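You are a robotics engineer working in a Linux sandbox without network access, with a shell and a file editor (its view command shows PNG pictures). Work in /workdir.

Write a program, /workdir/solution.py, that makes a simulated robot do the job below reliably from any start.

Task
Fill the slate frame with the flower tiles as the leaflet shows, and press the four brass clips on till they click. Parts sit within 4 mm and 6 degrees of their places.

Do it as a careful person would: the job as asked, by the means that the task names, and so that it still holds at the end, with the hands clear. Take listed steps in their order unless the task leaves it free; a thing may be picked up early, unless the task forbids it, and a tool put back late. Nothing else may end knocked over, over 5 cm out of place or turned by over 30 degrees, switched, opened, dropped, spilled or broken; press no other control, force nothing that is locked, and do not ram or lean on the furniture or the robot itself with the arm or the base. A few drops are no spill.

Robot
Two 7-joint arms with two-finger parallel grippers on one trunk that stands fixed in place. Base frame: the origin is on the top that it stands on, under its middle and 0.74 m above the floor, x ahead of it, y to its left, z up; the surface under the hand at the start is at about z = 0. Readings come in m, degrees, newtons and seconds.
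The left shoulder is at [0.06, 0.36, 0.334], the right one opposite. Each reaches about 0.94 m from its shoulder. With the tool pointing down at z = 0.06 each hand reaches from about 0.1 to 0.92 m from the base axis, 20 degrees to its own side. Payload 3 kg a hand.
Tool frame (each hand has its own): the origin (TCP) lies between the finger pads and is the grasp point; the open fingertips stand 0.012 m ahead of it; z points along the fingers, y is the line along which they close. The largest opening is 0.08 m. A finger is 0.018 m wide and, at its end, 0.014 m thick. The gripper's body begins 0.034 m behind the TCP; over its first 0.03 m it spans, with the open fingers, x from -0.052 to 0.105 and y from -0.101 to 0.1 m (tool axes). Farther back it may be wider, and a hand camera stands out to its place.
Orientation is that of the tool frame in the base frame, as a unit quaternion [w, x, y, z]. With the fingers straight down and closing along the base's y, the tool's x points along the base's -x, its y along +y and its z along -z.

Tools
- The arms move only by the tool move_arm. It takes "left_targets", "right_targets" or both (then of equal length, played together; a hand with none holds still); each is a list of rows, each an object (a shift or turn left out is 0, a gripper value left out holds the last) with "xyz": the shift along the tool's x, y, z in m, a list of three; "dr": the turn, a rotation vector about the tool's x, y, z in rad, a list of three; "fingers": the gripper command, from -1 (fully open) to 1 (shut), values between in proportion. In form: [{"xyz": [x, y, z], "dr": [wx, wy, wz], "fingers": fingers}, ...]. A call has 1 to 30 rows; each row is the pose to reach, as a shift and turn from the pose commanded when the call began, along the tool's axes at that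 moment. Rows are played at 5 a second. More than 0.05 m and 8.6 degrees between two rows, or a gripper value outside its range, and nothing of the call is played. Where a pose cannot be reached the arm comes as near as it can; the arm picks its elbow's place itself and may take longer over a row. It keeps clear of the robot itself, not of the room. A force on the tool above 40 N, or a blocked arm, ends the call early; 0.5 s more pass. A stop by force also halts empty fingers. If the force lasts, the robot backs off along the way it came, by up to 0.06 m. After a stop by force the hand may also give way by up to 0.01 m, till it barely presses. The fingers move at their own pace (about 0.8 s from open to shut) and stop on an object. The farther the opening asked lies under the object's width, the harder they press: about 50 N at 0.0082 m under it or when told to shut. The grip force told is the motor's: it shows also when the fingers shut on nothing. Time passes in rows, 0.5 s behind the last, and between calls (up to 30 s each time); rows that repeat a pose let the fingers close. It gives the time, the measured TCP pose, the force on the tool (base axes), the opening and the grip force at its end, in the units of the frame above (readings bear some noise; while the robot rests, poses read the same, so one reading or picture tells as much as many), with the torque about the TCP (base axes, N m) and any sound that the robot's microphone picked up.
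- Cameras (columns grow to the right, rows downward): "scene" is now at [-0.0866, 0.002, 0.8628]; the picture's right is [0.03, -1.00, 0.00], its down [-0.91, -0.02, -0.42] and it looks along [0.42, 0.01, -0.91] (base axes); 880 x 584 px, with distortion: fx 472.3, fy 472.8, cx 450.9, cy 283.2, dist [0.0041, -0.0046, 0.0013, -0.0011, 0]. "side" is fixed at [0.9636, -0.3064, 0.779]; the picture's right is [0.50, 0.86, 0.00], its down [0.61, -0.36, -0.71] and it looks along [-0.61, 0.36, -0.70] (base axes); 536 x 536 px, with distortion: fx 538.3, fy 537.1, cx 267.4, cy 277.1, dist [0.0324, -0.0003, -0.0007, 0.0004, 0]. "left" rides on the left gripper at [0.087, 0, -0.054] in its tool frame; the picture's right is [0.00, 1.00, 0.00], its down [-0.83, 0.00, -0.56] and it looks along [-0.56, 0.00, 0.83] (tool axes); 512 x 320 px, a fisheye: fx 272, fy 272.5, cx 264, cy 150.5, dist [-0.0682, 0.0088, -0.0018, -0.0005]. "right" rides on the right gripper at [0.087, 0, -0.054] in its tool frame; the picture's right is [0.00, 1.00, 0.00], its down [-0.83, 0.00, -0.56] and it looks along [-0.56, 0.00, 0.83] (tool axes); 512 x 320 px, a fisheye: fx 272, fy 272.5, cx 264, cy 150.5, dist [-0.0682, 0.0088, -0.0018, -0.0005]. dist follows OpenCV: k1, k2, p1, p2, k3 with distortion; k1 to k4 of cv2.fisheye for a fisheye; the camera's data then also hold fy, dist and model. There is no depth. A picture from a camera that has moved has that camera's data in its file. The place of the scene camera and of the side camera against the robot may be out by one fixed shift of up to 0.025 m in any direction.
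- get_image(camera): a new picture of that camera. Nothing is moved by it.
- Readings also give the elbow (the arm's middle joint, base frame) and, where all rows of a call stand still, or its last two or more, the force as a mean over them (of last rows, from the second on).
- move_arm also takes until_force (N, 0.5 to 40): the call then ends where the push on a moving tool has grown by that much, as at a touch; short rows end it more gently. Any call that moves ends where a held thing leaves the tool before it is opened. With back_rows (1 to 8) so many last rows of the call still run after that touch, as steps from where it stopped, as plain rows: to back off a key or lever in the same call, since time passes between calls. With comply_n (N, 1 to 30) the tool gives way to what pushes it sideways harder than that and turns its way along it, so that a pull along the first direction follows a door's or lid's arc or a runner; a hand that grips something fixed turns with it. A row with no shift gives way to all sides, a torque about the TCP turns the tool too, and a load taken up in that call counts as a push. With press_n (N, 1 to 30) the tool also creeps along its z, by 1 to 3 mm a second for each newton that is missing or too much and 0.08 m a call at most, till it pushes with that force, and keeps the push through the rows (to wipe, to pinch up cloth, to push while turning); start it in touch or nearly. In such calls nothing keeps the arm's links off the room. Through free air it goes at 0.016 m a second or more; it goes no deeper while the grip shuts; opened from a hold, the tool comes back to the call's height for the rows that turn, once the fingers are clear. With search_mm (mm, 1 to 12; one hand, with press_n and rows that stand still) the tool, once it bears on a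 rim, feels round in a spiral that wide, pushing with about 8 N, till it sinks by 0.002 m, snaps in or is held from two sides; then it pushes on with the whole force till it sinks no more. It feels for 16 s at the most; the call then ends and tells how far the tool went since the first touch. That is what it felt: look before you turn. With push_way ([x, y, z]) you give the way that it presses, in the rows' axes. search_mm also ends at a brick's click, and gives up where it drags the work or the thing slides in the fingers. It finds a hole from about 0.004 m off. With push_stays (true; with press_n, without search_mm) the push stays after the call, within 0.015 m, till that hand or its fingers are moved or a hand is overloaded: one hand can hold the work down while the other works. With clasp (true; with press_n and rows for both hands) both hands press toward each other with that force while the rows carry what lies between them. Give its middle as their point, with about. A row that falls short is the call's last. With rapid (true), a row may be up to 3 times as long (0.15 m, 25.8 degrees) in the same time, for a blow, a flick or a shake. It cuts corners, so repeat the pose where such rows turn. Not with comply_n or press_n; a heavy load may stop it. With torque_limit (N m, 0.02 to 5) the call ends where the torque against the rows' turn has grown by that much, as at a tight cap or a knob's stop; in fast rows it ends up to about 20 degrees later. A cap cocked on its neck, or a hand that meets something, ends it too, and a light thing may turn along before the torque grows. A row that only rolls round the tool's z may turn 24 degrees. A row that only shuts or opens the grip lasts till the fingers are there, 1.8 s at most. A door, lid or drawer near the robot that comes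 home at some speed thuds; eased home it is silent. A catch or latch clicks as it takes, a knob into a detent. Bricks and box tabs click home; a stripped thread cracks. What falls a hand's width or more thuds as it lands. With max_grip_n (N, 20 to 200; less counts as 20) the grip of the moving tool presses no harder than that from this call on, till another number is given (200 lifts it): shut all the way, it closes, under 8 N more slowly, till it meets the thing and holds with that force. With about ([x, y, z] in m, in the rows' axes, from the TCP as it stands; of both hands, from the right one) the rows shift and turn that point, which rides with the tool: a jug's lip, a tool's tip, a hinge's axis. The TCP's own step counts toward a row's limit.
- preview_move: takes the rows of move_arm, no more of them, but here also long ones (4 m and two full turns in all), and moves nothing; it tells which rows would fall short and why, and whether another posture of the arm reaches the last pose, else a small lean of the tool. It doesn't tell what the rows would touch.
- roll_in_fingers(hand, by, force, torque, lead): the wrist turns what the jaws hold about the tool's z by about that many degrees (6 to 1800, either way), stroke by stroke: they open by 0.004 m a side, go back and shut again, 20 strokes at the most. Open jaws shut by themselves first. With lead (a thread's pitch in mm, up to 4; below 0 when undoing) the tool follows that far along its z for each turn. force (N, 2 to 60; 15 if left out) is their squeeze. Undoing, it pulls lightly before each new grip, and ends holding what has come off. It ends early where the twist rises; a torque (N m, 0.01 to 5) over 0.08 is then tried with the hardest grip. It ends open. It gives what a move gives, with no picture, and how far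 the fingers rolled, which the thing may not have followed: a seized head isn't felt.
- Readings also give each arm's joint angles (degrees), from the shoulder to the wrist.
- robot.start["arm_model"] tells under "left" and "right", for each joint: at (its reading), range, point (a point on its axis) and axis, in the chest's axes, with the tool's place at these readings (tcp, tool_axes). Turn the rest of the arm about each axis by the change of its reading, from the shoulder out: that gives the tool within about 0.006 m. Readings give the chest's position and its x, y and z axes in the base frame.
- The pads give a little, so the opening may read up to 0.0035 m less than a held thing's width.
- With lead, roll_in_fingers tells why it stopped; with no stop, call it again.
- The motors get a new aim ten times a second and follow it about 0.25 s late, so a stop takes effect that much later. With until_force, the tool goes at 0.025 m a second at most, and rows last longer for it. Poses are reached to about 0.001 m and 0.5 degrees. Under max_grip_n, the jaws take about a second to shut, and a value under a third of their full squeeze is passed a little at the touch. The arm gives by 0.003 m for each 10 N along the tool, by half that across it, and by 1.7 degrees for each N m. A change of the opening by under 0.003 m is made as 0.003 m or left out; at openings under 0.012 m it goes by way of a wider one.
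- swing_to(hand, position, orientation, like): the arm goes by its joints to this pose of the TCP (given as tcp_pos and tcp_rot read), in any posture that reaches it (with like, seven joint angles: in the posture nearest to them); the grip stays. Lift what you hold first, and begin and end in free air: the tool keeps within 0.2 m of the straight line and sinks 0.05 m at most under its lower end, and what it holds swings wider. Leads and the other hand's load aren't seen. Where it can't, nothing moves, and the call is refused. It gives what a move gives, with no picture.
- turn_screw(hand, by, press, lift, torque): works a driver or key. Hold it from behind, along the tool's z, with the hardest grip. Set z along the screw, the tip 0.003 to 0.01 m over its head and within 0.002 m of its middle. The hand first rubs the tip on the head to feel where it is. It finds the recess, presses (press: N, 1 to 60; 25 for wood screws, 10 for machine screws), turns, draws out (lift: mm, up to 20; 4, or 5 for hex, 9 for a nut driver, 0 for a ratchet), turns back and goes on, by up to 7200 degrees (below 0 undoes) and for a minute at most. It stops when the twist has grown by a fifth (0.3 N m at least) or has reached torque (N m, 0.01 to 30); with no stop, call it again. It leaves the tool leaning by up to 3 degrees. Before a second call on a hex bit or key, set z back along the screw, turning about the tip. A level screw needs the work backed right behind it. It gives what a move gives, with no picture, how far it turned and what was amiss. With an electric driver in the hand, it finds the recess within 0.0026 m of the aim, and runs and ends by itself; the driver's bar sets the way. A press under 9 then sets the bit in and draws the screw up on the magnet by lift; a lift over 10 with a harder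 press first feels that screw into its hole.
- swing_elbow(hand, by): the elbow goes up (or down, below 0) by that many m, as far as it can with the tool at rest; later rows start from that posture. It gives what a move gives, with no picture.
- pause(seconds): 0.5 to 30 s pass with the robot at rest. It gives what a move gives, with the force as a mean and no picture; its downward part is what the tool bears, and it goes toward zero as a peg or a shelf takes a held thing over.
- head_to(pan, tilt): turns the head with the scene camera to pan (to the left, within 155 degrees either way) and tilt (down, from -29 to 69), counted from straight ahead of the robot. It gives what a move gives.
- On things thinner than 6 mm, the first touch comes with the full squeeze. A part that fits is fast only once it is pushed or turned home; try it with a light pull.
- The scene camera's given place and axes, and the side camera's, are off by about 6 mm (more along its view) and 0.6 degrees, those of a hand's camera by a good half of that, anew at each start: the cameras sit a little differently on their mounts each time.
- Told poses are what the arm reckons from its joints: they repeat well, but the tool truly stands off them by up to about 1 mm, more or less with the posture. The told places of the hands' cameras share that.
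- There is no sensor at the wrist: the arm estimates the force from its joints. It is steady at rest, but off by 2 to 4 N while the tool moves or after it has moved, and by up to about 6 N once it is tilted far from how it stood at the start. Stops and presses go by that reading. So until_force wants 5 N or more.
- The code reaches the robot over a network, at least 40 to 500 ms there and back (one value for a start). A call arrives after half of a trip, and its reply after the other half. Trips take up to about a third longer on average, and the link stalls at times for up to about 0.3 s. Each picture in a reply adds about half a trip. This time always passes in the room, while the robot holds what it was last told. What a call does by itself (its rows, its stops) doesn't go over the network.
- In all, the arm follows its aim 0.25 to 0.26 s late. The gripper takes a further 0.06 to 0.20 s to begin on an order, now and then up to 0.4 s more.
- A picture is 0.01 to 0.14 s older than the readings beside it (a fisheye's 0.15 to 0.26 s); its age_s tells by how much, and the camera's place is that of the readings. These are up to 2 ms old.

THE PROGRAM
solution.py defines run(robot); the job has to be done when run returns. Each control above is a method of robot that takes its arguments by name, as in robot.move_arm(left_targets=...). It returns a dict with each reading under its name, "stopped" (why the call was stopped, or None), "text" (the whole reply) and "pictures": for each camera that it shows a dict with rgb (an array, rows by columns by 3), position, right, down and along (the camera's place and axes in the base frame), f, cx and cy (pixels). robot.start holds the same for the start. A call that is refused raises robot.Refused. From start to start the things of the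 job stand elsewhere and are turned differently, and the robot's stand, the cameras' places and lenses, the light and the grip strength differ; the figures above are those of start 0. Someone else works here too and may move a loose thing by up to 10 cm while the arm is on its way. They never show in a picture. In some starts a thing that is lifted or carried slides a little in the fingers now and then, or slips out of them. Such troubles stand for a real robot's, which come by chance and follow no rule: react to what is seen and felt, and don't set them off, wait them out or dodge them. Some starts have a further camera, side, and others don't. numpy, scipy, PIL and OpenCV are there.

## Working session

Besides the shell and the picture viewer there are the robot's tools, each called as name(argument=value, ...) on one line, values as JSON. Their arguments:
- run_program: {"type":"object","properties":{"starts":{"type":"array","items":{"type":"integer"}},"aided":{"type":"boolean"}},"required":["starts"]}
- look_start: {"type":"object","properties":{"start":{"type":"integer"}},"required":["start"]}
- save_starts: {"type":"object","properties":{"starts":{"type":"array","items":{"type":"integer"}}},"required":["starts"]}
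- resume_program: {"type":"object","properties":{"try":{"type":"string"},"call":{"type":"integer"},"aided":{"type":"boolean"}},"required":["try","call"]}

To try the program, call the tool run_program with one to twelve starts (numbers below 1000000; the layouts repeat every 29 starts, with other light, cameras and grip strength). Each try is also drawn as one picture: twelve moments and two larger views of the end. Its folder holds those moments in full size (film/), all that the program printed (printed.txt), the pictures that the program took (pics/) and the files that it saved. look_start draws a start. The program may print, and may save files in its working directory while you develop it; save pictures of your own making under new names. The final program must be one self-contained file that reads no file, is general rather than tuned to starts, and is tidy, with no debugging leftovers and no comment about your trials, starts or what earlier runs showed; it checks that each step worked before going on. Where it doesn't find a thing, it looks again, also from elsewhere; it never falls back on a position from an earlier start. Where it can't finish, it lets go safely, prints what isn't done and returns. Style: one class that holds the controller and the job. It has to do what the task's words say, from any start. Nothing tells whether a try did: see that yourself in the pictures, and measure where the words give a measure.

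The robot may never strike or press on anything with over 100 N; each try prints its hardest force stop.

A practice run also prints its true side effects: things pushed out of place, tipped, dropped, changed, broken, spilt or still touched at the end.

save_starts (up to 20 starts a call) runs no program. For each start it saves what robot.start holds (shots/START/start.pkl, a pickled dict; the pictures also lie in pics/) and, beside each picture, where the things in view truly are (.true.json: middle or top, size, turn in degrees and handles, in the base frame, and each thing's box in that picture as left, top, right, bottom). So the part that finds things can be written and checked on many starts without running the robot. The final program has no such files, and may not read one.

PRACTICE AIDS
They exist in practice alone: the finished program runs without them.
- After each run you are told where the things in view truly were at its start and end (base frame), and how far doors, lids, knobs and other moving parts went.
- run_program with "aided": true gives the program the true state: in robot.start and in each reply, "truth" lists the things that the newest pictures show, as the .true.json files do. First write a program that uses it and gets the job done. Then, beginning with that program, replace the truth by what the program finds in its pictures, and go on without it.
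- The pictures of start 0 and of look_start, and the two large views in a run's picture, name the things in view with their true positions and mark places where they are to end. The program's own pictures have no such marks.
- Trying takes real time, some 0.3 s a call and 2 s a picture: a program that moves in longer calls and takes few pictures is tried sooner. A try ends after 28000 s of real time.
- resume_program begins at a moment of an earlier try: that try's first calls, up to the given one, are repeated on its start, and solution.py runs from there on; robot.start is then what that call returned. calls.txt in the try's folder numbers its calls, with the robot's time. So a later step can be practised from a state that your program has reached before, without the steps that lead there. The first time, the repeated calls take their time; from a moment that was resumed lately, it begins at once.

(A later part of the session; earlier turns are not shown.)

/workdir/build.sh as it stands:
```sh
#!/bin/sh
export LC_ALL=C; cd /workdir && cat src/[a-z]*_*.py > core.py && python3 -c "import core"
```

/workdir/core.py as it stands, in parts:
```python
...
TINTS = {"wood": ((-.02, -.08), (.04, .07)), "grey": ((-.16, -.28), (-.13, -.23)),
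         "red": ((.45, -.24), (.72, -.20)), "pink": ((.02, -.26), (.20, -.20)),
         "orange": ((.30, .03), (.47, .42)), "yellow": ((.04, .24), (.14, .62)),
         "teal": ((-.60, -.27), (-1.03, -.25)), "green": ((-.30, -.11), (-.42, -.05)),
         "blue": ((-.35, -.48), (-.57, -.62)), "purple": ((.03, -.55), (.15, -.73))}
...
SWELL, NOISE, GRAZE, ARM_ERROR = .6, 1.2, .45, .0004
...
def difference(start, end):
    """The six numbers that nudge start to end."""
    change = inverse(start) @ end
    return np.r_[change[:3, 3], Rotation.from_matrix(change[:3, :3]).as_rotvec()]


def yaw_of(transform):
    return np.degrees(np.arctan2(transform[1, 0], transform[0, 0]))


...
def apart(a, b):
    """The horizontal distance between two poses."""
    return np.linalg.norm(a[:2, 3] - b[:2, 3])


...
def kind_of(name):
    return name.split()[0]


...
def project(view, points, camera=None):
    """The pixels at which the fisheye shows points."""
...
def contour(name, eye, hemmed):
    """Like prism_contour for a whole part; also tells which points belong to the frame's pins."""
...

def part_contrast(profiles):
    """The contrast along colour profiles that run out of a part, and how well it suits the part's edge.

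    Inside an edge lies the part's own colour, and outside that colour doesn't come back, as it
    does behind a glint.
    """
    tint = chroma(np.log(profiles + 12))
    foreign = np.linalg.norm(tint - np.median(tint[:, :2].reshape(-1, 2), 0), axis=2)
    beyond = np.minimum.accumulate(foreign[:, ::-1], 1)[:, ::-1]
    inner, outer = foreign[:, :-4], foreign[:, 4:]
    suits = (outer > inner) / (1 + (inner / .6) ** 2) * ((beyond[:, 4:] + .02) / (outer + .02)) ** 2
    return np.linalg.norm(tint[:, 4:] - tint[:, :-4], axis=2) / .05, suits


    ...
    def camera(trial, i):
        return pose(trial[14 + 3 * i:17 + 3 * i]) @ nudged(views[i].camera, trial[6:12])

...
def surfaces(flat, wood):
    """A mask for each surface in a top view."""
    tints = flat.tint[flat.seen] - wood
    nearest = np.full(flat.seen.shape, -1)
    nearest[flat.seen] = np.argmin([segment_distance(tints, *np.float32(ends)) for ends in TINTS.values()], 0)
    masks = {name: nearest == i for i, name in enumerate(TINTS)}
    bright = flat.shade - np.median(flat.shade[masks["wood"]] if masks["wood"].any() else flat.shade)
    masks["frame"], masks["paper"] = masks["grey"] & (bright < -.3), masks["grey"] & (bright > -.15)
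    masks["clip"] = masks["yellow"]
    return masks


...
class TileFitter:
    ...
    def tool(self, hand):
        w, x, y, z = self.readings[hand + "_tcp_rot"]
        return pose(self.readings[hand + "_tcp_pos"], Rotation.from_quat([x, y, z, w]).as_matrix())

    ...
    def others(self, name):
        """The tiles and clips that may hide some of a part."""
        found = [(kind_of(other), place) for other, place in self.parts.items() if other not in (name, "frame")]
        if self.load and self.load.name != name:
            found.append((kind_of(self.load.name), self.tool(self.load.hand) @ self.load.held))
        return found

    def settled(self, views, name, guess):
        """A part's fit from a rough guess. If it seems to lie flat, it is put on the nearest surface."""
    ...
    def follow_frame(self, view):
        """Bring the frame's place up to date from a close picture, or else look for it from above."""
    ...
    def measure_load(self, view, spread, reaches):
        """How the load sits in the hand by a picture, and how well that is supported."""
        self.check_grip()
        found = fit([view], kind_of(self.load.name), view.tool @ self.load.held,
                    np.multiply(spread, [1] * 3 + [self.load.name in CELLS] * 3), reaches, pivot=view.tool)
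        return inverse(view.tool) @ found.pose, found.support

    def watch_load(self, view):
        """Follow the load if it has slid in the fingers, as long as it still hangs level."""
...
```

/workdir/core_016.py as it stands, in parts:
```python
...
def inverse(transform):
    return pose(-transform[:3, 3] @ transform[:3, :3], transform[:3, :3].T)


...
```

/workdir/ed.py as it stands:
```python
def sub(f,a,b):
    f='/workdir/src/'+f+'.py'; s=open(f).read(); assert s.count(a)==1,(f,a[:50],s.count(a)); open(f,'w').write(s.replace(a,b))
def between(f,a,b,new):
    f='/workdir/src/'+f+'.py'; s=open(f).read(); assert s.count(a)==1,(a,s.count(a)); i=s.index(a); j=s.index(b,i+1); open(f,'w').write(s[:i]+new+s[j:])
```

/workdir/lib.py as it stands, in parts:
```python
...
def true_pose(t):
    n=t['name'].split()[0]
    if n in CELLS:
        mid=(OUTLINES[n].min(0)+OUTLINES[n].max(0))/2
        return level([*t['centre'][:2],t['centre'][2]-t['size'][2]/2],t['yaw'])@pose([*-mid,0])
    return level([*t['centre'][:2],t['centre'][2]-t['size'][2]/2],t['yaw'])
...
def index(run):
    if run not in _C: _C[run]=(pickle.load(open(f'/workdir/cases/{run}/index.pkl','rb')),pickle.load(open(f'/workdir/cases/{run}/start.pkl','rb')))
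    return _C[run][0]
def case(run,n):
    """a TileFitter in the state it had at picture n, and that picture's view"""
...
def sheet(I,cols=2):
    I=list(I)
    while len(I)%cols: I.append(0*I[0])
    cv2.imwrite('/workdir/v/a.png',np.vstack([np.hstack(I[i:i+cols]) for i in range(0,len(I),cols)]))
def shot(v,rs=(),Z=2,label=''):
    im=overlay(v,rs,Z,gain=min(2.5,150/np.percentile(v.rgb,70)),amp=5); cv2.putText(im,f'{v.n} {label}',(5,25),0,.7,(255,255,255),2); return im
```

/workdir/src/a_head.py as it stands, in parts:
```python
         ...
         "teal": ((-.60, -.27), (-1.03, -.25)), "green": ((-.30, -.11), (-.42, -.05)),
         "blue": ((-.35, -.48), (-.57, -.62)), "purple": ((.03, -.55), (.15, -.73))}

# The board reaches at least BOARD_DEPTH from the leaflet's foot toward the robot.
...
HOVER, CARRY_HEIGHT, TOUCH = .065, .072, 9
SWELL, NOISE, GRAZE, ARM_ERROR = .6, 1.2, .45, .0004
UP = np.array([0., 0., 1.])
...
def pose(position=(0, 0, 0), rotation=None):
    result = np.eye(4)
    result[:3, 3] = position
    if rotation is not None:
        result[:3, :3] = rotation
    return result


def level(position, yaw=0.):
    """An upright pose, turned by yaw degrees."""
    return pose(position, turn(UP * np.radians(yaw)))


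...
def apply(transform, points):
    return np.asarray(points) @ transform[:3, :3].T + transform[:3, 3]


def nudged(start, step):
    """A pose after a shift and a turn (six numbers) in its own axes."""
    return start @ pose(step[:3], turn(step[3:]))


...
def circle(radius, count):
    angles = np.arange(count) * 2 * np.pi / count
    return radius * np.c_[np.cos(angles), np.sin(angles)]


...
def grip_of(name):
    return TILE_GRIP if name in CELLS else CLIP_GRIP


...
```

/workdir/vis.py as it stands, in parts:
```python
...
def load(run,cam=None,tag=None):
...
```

```bash
cd /workdir; cat > z5.py <<'E'
"""in-hand benchmark: replays take-ref -> high -> low with the current core"""
from lib import *
import core,glob,os
def chains(run):
    X=index(run); ns=list(X)
    for i,n in enumerate(ns[:-2]):
        if X[n]['snap']['stack'][-1]=='take' and X[n]['snap']['load'] and all(X[m]['snap']['stack'][-1]=='insert' for m in ns[i+1:i+3]): yield ns[i:i+3]
def terr(v,name,p):
    T=[t for t in v.truth if {'frame':'slate'}.get(name,kind_of(name)) in t['name']]; t=min(T,key=lambda t:apart(true_pose(t),p)); g=true_pose(t)
    return np.r_[(p-g)[:3,3]*1e3,0 if 'clip' in name else (yaw_of(p)-yaw_of(g)+90)%180-90],t['tilt']
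if __name__=='__main__':
  for run in sys.argv[1:]:
    for a,b,c in chains(run):
        f,v=case(run,a); name=f.load.name; h0=f.load.held
        seen,s0=f.measure_load(v,(.0015,.001,0,0,0,.04),(8,4,2,2)); held=seen if s0>.45 else h0; out=[]
        e0,_=terr(v,name,v.tool@held); R=v.tool[:3,:3]; e0[:3]=e0[:3]@R
        for n in (b,c):
            f,v=case(run,n); f.load.held=held
            t,st=f.measure_load(v,(.0005,.0005,.001,0,.01,.01),(4,2,2)); w,sw=f.measure_load(v,(.002,.0007,.004,.02,.06,.04),(14,8,4,2))
            out.append('%.2f %.2f %s'%(st,sw,(difference(held,w)*U).round(0).astype(int))); held=t
        f.follow_frame(v) if 0 else None
        e,tilt=terr(v,name,v.tool@held); e[:3]=e[:3]@v.tool[:3,:3]
        print(run[4:],a,name[:6].ljust(6),v.hand[0],'%.2f'%s0,e0.round(1),'|',' | '.join(out),'|',e.round(1),tilt)
E
python3 z5.py 025_start24 025_start8 025_start21 | sed 's/  */ /g; s/\[ /[/g'
```

```text
start24 141 teal r 1.00 [-0.3 0.4 0.2 -0.3] | 1.00 1.00 [0 0 1 0 0 0] | 1.00 1.00 [0 1 0 0 0 0] | [-0.3 0.2 -0.4 -0.2] 1
start24 162 red l 1.00 [0.1 -0.3 -0.4 0.2] | 1.00 1.00 [0 0 0 0 0 0] | 1.00 1.00 [-1 0 0 0 0 0] | [0.2 0.3 -0.8 0.3] 1
start24 202 purple l 1.00 [0. 0.5 -0.2 -0.5] | 0.39 0.91 [1 -1 -1 -1 -2 3] | 0.53 0.89 [-1 -1 -1 -3 2 3] | [0.4 1. 0. -1.2] 1
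start24 267 orange l 0.89 [-1.1 0.6 -0.7 0.1] | 0.86 0.95 [-1 1 1 0 2 0] | 0.92 1.00 [-1 0 1 0 1 0] | [0.8 -0.1 -0.3 -0.4] 1
start24 286 yellow l 0.96 [-0.6 1.2 -0.6 -0.1] | 0.94 0.96 [0 1 1 1 0 0] | 0.91 0.96 [0 1 1 1 0 0] | [-1. -1.5 -0.8 -0.2] 1
start24 335 green r 0.51 [-1.5 -0.6 0.1 0.2] | 0.70 0.80 [1 -1 1 0 0 0] | 0.61 0.89 [4 -4 3 1 2 0] | [-0.6 -1.7 0.8 0.6] 1
start24 362 green r 0.57 [-0.8 -0.4 -0.1 -0.6] | 0.74 0.70 [1 -1 0 1 1 0] | 0.64 0.76 [1 -1 2 1 2 0] | [-1. -1.3 0.1 0.9] 1
start24 402 pink l 0.93 [0.7 0.2 -0.8 -0.2] | 0.88 1.00 [0 2 2 0 0 -1] | 0.93 1.00 [0 2 2 1 0 0] | [0.5 -1.5 -1.1 -1.9] 5
start24 549 pink l 1.00 [-0.1 1.3 -0.8 -0. ] | 0.92 1.00 [0 -2 1 -1 0 0] | 1.00 1.00 [0 -3 2 -1 0 0] | [0.1 1.7 -0.9 -0.5] 1
start24 576 blue l 1.00 [-0.1 0.3 0.3 0. ] | 0.90 0.90 [-1 0 1 0 0 0] | 0.86 0.91 [-2 5 1 2 -1 0] | [0. -0.6 -0.7 -0.1] 1
start24 610 clip 1 l 1.00 [-0.6 -1.1 0.2 0. ] | 1.00 1.00 [0 0 0 0 0 0] | 1.00 0.00 [-1 0 2 0 0 0] | [-0.5 1. 0.9 0. ] 1
start24 633 clip 2 l 1.00 [-0.3 -0.9 -0.1 0. ] | 1.00 1.00 [0 0 0 0 0 0] | 1.00 0.00 [0 0 2 0 0 0] | [-1.1 1.4 0. 0. ] 1
start24 658 clip 3 l 1.00 [-0.6 0.4 -0.1 0. ] | 1.00 0.00 [1 0 2 0 0 0] | 0.70 0.91 [0 0 0 0 0 0] | [-1.2 -0.8 -0.1 0. ] 1
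start24 681 clip 4 l 1.00 [-0.5 0.5 0.1 0. ] | 1.00 0.00 [1 0 3 0 0 0] | 1.00 0.00 [1 0 2 0 0 0] | [-0.8 -0.4 0.5 0. ] 1
start8 120 teal l 0.97 [-0.5 1.2 0. -0.3] | 0.90 0.90 [0 1 -1 0 0 0] | 0.78 0.95 [1 -1 1 0 -1 -1] | [-0.6 1.1 -0.6 0.2] 1
start8 199 red l 0.97 [0.1 -0.3 -0.9 -0.1] | 0.89 0.92 [0 0 0 0 0 0] | 0.74 0.95 [-1 0 0 -1 2 0] | [-0.3 0.2 0. 0.1] 1
start8 240 purple l 1.00 [-0.3 0.4 -0.1 -0.3] | 1.00 1.00 [1 0 1 0 0 0] | 0.90 1.00 [1 0 1 0 -1 0] | [0.1 0.4 -1. -0.1] 1
start8 393 yellow l 0.94 [-0. 0.2 -0.6 -0. ] | 0.97 0.97 [-1 0 0 0 0 0] | 1.00 1.00 [0 -1 1 0 0 0] | [0.8 0.2 -0.7 0.3] 1
start8 431 green r 0.98 [-1.8 -0.5 -0.1 -0.6] | 0.52 0.62 [0 -1 1 1 1 1] | 0.35 0.59 [1 -1 1 0 1 -1] | [-1.2 -0.1 0.2 -0.2] 1
start8 470 pink l 1.00 [-0.4 1.2 -0.6 0.1] | 0.97 0.97 [0 -1 0 0 0 0] | 1.00 0.97 [0 -1 0 -1 0 -1] | [1.2 0.1 -1. -0.4] 1
start8 490 blue l 0.97 [-0.7 1.1 -0.1 -0.5] | 1.00 1.00 [0 0 1 0 0 0] | 0.57 0.81 [-2 -2 -4 -1 0 0] | [-0.2 0.5 -1.3 -0.1] 1
start21 95 teal l 1.00 [-0.9 2. -0.3 -0. ] | 1.00 1.00 [0 0 0 0 0 0] | 1.00 1.00 [0 0 0 0 0 0] | [-1.6 1.3 -0.1 0.6] 1
start21 138 red l 1.00 [-1.1 0.8 -0.7 0.8] | 0.98 1.00 [0 0 0 0 0 -1] | 0.86 0.82 [1 1 1 0 -1 -1] | [-0.8 -0.1 -1. 0.2] 0
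start21 179 purple l 1.00 [-0.5 -0.4 -0.1 -0.3] | 0.97 1.00 [0 0 0 0 1 0] | 0.81 0.95 [-2 1 1 0 0 1] | [0.8 0.8 -0.2 -0.2] 1
start21 223 orange l 1.00 [-1.5 0.2 -0.8 -0.1] | 1.00 1.00 [0 -1 0 0 0 0] | 0.94 1.00 [-1 0 1 0 1 0] | [0.4 1. -0.7 -0.4] 1
start21 261 yellow l 0.72 [-4.6 0.1 -0.5 -0.1] | 0.63 0.84 [0 -4 0 -2 0 0] | 0.91 0.95 [0 -4 -1 -2 0 0] | [-4.9 1.8 -0.5 -0.2] 2
start21 298 green l 0.96 [-1.2 0.2 -0. 0.2] | 0.74 0.75 [1 -1 1 0 0 1] | 0.59 0.88 [5 -3 2 1 0 0] | [-1.4 -1.7 0.3 0.3] 1
start21 326 green r 0.65 [-1.3 -1.1 -0.3 0.2] | 0.61 0.70 [0 -1 1 0 1 0] | 0.52 0.85 [1 -1 2 0 1 -1] | [-0.5 -1.4 0.2 0.1] 1
start21 384 pink l 1.00 [0.6 0.8 -0.8 0.6] | 0.80 1.00 [0 -2 1 -2 0 0] | 0.97 1.00 [1 -2 2 -1 0 -1] | [-0.1 0.7 -0.5 -0.5] 1
start21 406 blue l 1.00 [-1.1 -0.7 -0.1 -0.4] | 0.98 0.76 [0 -1 0 0 1 1] | 0.76 0.74 [1 0 0 0 -1 -1] | [-1.7 -0.6 0.2 0.4] 0
start21 468 blue l 1.00 [-0.7 1.4 -0.4 -0.2] | 0.96 0.86 [0 -1 0 0 0 1] | 0.80 0.67 [1 -1 1 -1 0 -1] | [-1.3 -0. 0.1 0.4] 0
start21 497 clip 3 l 1.00 [-0.6 -0.8 -0. 0. ] | 1.00 1.00 [0 0 0 0 0 0] | 1.00 0.00 [1 0 2 0 0 0] | [-0.1 1.6 0.6 0. ] 0
start21 545 clip 4 l 1.00 [0.3 0.6 -0.4 0. ] | 1.00 1.00 [0 0 0 0 0 0] | 0.56 0.00 [0 1 2 0 0 0] | [-0.7 0.2 0.2 0. ] 0
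```

```bash
cd /workdir && cat > z6.py <<'E'
from z5 import *
I=[]
for run,n in [('025_start24',335),('025_start8',431),('025_start21',298),('025_start21',261)]:
    ns=list(index(run)); 
    for m in (n,ns[ns.index(n)+1]):
        f,v=case(run,m); r=fit([v],f.load.name,v.tool@f.load.held,(.0015,.001,0,0,0,.04),(8,4,2,2),pivot=v.tool)
        im=shot(v,[r],4,'')
        loc=contour(f.load.name,apply(inverse(r.pose),v.camera[:3,3]),())[0]
        for p in project(v,apply(r.pose,loc)): cv2.circle(im,tuple(np.rint((p+.5)*4-.5).astype(int)),1,(255,0,255),-1)
        I.append(im[560:1120,560:1560])
sheet(I)
E
python3 z6.py
```

```text
(no output)
```

View /workdir/v/a.png

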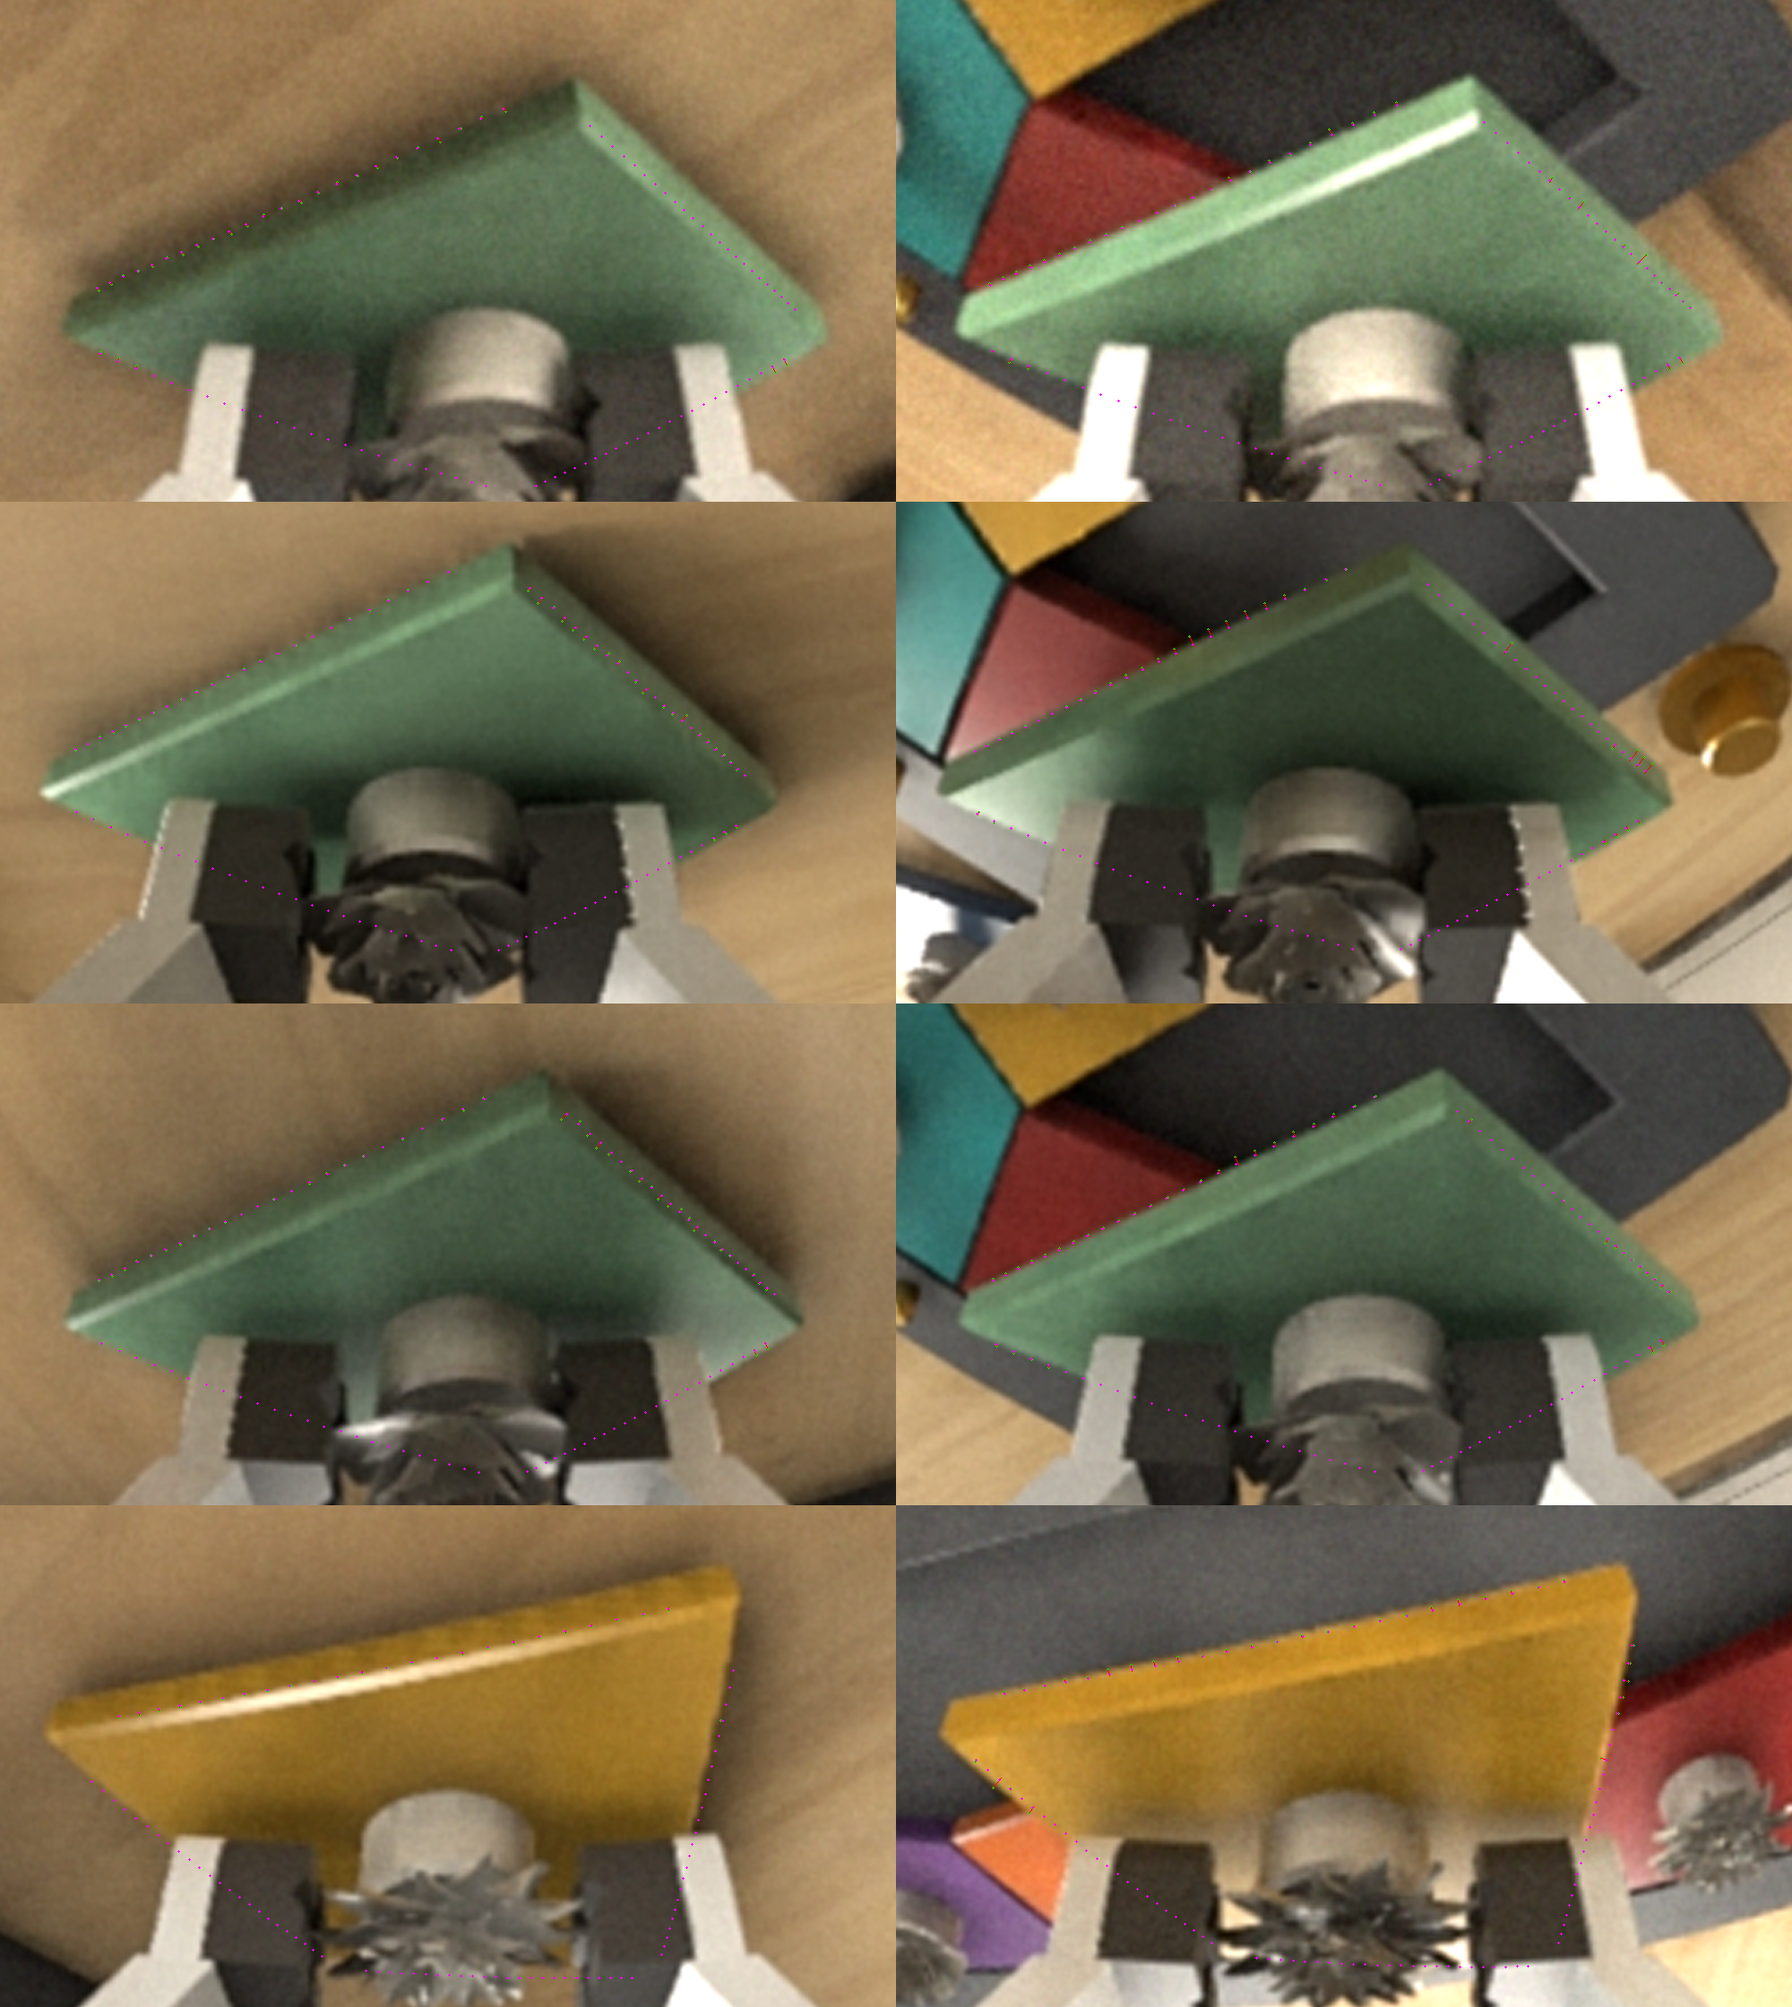

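```bash
cd /workdir && cat > bench.py <<'E'
"""errors of pick-up and in-hand measures over all cases/"""
from z5 import *
def allchains():
    for run in sorted(os.listdir('cases')):
        X=index(run); ns=list(X)
        for a,b,c in chains(run):
            i=ns.index(a)
            if X[a]['truth'] and X[ns[i-2]]['snap']['stack'][-1]=='take': yield run,ns[i-2],ns[i-1],a,b,c
def load_all(): return [(run,[case(run,n) for n in ns]) for run,*ns in allchains()]
def bench(C,show=1.9):
    E=[]; S=[]
    for run,cs in C:
        (f0,v0),(f1,v1),(f2,v2),(f3,v3),(f4,v4)=cs; name=f2.load.name
        r0=f0.settled([v0],name,f0.parts[name]); r1=f1.settled([v0,v1],name,r0.pose)
        ld=f2.load; keep=ld.held; held=inverse(v2.tool)@r1.pose; held[1,3]-=apply(held,UP*grip_of(name).height)[1]; ld.held=held
        seen,s2=f2.measure_load(v2,(.0015,.001,0,0,0,.04),(8,4,2,2)); ld.held=keep
        if s2>.45: held=seen
        k=f3.load.held; f3.load.held=held
        t,s3=f3.measure_load(v3,(.0005,.0005,.001,0,.01,.01),(4,2,2))
        try: f3.watch_load(v3)
        except Setback as e: print(run,v3.n,e)
        w=f3.load.held; f3.load.held=k
        fr=fit([v4],'frame',f4.parts['frame'],(.002,.002,0,0,0,.01),(5,3,2,2),f4.others('frame')).pose
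        T=true_pose(tru(v4.truth,'slate')[0]); 
        if T[:3,0]@fr[:3,0]<0: T=T@level((0,0,0),180)
        at=(v4.tool@held)[:3,3]; ef=(apply(fr@inverse(level(T[:3,3],yaw_of(fr))),at)-at)*1e3
        row=[terr(v1,name,r1.pose)[0]]
        for h in (held,t,w):
            e=terr(v4,name,v4.tool@h)[0]; e[:2]-=ef[:2]; e[:3]=e[:3]@v4.tool[:3,:3]; row.append(e)
        row=np.array(row); E.append(row); S.append((r1.support,s2,s3))
        if np.hypot(*row[:,:2].T).max()>show: print(run[1:],v2.n,name,np.round(S[-1],2),'|'.join(str(r[[0,1,3]].round(1)) for r in row))
    E=np.array(E); print(len(E),'rms xy pick/ref/tight/final',np.sqrt((E[:,:,:2]**2).sum(2).mean(0)),'yaw',np.sqrt((E[:,:,3]**2).mean(0)),'mean',E[:,3,:2].mean(0),'sup',np.mean(S,0),np.min(S,0))
if __name__=='__main__':
    C=load_all()
    for a in sys.argv[1:] or ['']:
        exec(a); print('--',a); bench(C,1.9 if len(sys.argv)<3 else 99)
E
python3 bench.py; python3 bench.py "core.GRAZE=.35" "core.GRAZE=.25" "core.GRAZE=.15" "core.GRAZE=0"
```

```text
-- 
25_start21 95 teal [0.99 1.   1.  ] [-0.9 -0.8  0.2]|[-1.6  1.8  0.1]|[-1.5  1.7  0.5]|[-1.5  1.7  0.5]
25_start21 261 yellow [0.95 0.5  0.61] [ 0.7 -0.3  0.2]|[-1.8  1.9  0.9]|[-1.8  1.7  0.9]|[ 0.8  1.1 -0.2]
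25_start21 384 pink [0.99 1.   0.8 ] [-0.4 -1.2  0.3]|[-0.4 -1.6  0.1]|[ 0.  -1.4 -0.1]|[ 2.  -1.9 -0.3]
25_start21 406 blue [1.   1.   0.98] [ 0.8 -0.8 -0.6]|[ 0.2 -1.8  0.3]|[ 0.1 -2.   0.7]|[ 0.1 -2.   0.7]
25_start24 335 green [0.97 0.53 0.68] [-0.6  0.4  0.9]|[-0.9 -1.8  0.6]|[-0.6 -1.9  0.5]|[-0.6 -1.9  0.5]
25_start24 362 green [0.97 0.55 0.7 ] [-0.6  0.2  0.4]|[-2.2 -0.9  0.3]|[-2.  -1.1  0.6]|[-2.  -1.1  0.6]
25_start8 393 yellow [0.89 0.94 0.97] [0.9 1.7 0.3]|[ 0.1 -0.4  0.2]|[0.2 0.  0.3]|[0.2 0.  0.3]
33 rms xy pick/ref/tight/final [1.04 1.31 1.25 1.27] yaw [0.4  0.51 0.57 0.53] mean [-0.28 -0.12] sup [0.97 0.93 0.88] [0.83 0.5  0.37]
-- core.GRAZE=.35
33 rms xy pick/ref/tight/final [1.04 1.18 1.13 1.29] yaw [0.38 0.49 0.51 0.62] mean [-0.12  0.07] sup [0.98 0.98 0.92] [0.83 0.86 0.39]
-- core.GRAZE=.25
33 rms xy pick/ref/tight/final [1.06 1.18 1.13 1.29] yaw [0.37 0.51 0.52 0.63] mean [-0.1   0.06] sup [0.97 0.97 0.92] [0.83 0.77 0.43]
-- core.GRAZE=.15
33 rms xy pick/ref/tight/final [1.07 1.19 1.14 1.24] yaw [0.43 0.53 0.53 0.51] mean [-0.16  0.07] sup [0.97 0.97 0.92] [0.83 0.79 0.43]
-- core.GRAZE=0
33 rms xy pick/ref/tight/final [1.08 1.2  1.14 1.24] yaw [0.43 0.53 0.53 0.51] mean [-0.16  0.07] sup [0.97 0.97 0.92] [0.83 0.79 0.43]
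```

```bash
cd /workdir && python3 - <<'E'
from ed import *
sub('a_head','SWELL, NOISE, GRAZE, ARM_ERROR = .6, 1.2, .45, .0004','SWELL, NOISE, GRAZE, ARM_ERROR = .6, 1.2, .3, .0004')
sub('a_head','''"purple": ((.03, -.55), (.15, -.73))}''','''"purple": ((.03, -.55), (.15, -.73))}
TINTS["clip"], USUAL_WOOD = TINTS["yellow"], np.array([.22, .33])''')
sub('b_vision','def part_contrast(profiles):','def part_contrast(profiles, name):')
sub('b_vision','''    foreign = np.linalg.norm(tint - np.median(tint[:, :2].reshape(-1, 2), 0), axis=2)
''','''    within = tint[:, :tint.shape[1] // 2 - 2].reshape(-1, 2)
    purest = np.argsort(np.linalg.norm(within - USUAL_WOOD - TINTS[name][1], axis=1))[:len(within) // 2]
    foreign = np.linalg.norm(tint - np.median(within[purest], 0), axis=2)
''')
sub('b_vision','part_contrast(profiles)\n','part_contrast(profiles, name)\n')
sub('bb_find','''    masks = {name: nearest == i for i, name in enumerate(TINTS)}''','''    masks = {name: nearest == list(TINTS.values()).index(ends) for name, ends in TINTS.items()}''')
sub('bb_find','''    masks["clip"] = masks["yellow"]\n''','')
E
./build.sh; python3 - <<'E'
from lib import *
for r in ('025_start8','025_start21','025_start24'): print(list(index(r).values())[-1]['snap']['woods'])
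E
python3 bench.py
```

```text
{'left': array([0.19, 0.33], dtype=float32), 'right': array([0.19, 0.33], dtype=float32)}
{'left': array([0.18, 0.31], dtype=float32), 'right': array([0.14, 0.31], dtype=float32)}
{'left': array([0.22, 0.32], dtype=float32), 'right': array([0.21, 0.34], dtype=float32)}
-- 
25_start21 95 teal [0.97 1.   1.  ] [-0.6 -0.9  0.1]|[-1.6  1.8  0.1]|[-1.5  1.7  0.5]|[-1.5  1.7  0.5]
25_start21 384 pink [1.  1.  0.8] [-0.4 -1.2  0.4]|[-0.4 -1.6  0.1]|[ 0.  -1.4 -0. ]|[ 2.  -1.9 -0.3]
25_start21 468 blue [0.88 0.96 0.94] [-0.6 -1.1 -0.8]|[-0.8 -2.   0.4]|[-0.9 -2.2  0.6]|[-0.9 -2.2  0.6]
25_start24 402 pink [0.99 0.92 0.8 ] [-0.2  1.  -0.1]|[ 0.9 -1.1 -1.4]|[ 1.1 -1.  -1.7]|[ 2.5 -0.4 -2.7]
25_start8 393 yellow [0.89 0.94 0.97] [0.9 1.7 0.3]|[ 0.1 -0.4  0.2]|[0.2 0.  0.3]|[0.2 0.  0.3]
33 rms xy pick/ref/tight/final [1.06 1.18 1.13 1.29] yaw [0.39 0.49 0.51 0.62] mean [-0.11  0.06] sup [0.98 0.98 0.92] [0.88 0.86 0.41]
```

```bash
cd /workdir && cat > z7.py <<'E'
from bench import *
C=[c for c in load_all() if c[1][2][0].load.name in CELLS]
for spread,thr,gain in [((.002,.0007,.004,.02,.06,.04),.85,.15),((.0015,.0007,.001,.04,.04,.04),.85,.15),((.0015,.0007,.001,.04,.04,.04),.75,.15),((.001,.0005,.0005,.03,.03,.04),.8,.1),((.001,.0005,.0005,.03,.03,.04),1.1,-.05)]:
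    rng=np.random.default_rng(0); E=[[],[]]
    for run,cs in C:
        f3,v3=cs[3]; keep=f3.load.held; base=f3.measure_load(v3,(.0005,.0005,.001,0,.01,.01),(4,2,2))
        if base[1]<.6: continue
        for k in range(7):
            d=np.r_[rng.normal(size=3)*[.001,0,.001],rng.normal(size=3)*.035]*(k>0)
            f3.load.held=nudged(pose(),d)@keep
            held,s=f3.measure_load(v3,(.0005,.0005,.001,0,.01,.01),(4,2,2))
            if s<thr:
                w=f3.measure_load(v3,spread,(14,8,4,2))
                if w[1]>s+gain: held,s=w
            e=difference(keep,held)*U; E[k>0].append([np.hypot(*e[:2]),abs(e[2]),np.hypot(*e[3:5]),abs(e[5]),s])
        f3.load.held=keep
    print(spread,thr,gain); 
    for e in E: print('   mean',np.mean(e,0),'p90',np.percentile(e,90,0)[:4],'max',np.max(e,0)[:4],'minsup %.2f'%np.min(e,0)[4])
E
python3 z7.py
```

```text
(0.002, 0.0007, 0.004, 0.02, 0.06, 0.04) 0.85 0.15
   mean [0.66 0.27 0.27 0.21 0.95] p90 [1.37 0.57 0.88 0.41] max [4.38 1.06 2.32 0.55] minsup 0.81
   mean [1.22 0.73 2.13 0.87 0.93] p90 [2.34 1.45 3.67 1.76] max [4.48 4.72 7.75 4.14] minsup 0.70
(0.0015, 0.0007, 0.001, 0.04, 0.04, 0.04) 0.85 0.15
   mean [0.47 0.23 0.18 0.21 0.94] p90 [0.92 0.52 0.19 0.41] max [1.65 0.63 1.6  0.55] minsup 0.74
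   mean [1.11 0.59 1.88 0.7  0.93] p90 [1.87 1.14 3.4  1.48] max [3.42 2.28 7.75 3.07] minsup 0.69
(0.0015, 0.0007, 0.001, 0.04, 0.04, 0.04) 0.75 0.15
   mean [0.41 0.2  0.07 0.2  0.92] p90 [0.82 0.41 0.14 0.4 ] max [1.01 0.58 0.21 0.55] minsup 0.74
   mean [1.14 0.6  1.94 0.76 0.92] p90 [1.96 1.14 3.47 1.62] max [3.42 2.28 7.75 3.07] minsup 0.69
(0.001, 0.0005, 0.0005, 0.03, 0.03, 0.04) 0.8 0.1
   mean [0.42 0.2  0.11 0.19 0.93] p90 [0.82 0.41 0.15 0.4 ] max [1.24 0.58 1.07 0.55] minsup 0.74
   mean [1.18 0.69 1.99 0.79 0.92] p90 [2.05 1.25 3.55 1.63] max [3.17 2.28 7.75 3.25] minsup 0.69
(0.001, 0.0005, 0.0005, 0.03, 0.03, 0.04) 1.1 -0.05
   mean [0.71 0.13 0.65 0.36 0.95] p90 [1.24 0.25 1.32 0.66] max [3.16 0.55 1.81 0.88] minsup 0.83
   mean [1.12 0.67 1.82 0.68 0.94] p90 [2.01 1.27 3.27 1.35] max [3.17 2.28 6.56 3.25] minsup 0.75
```

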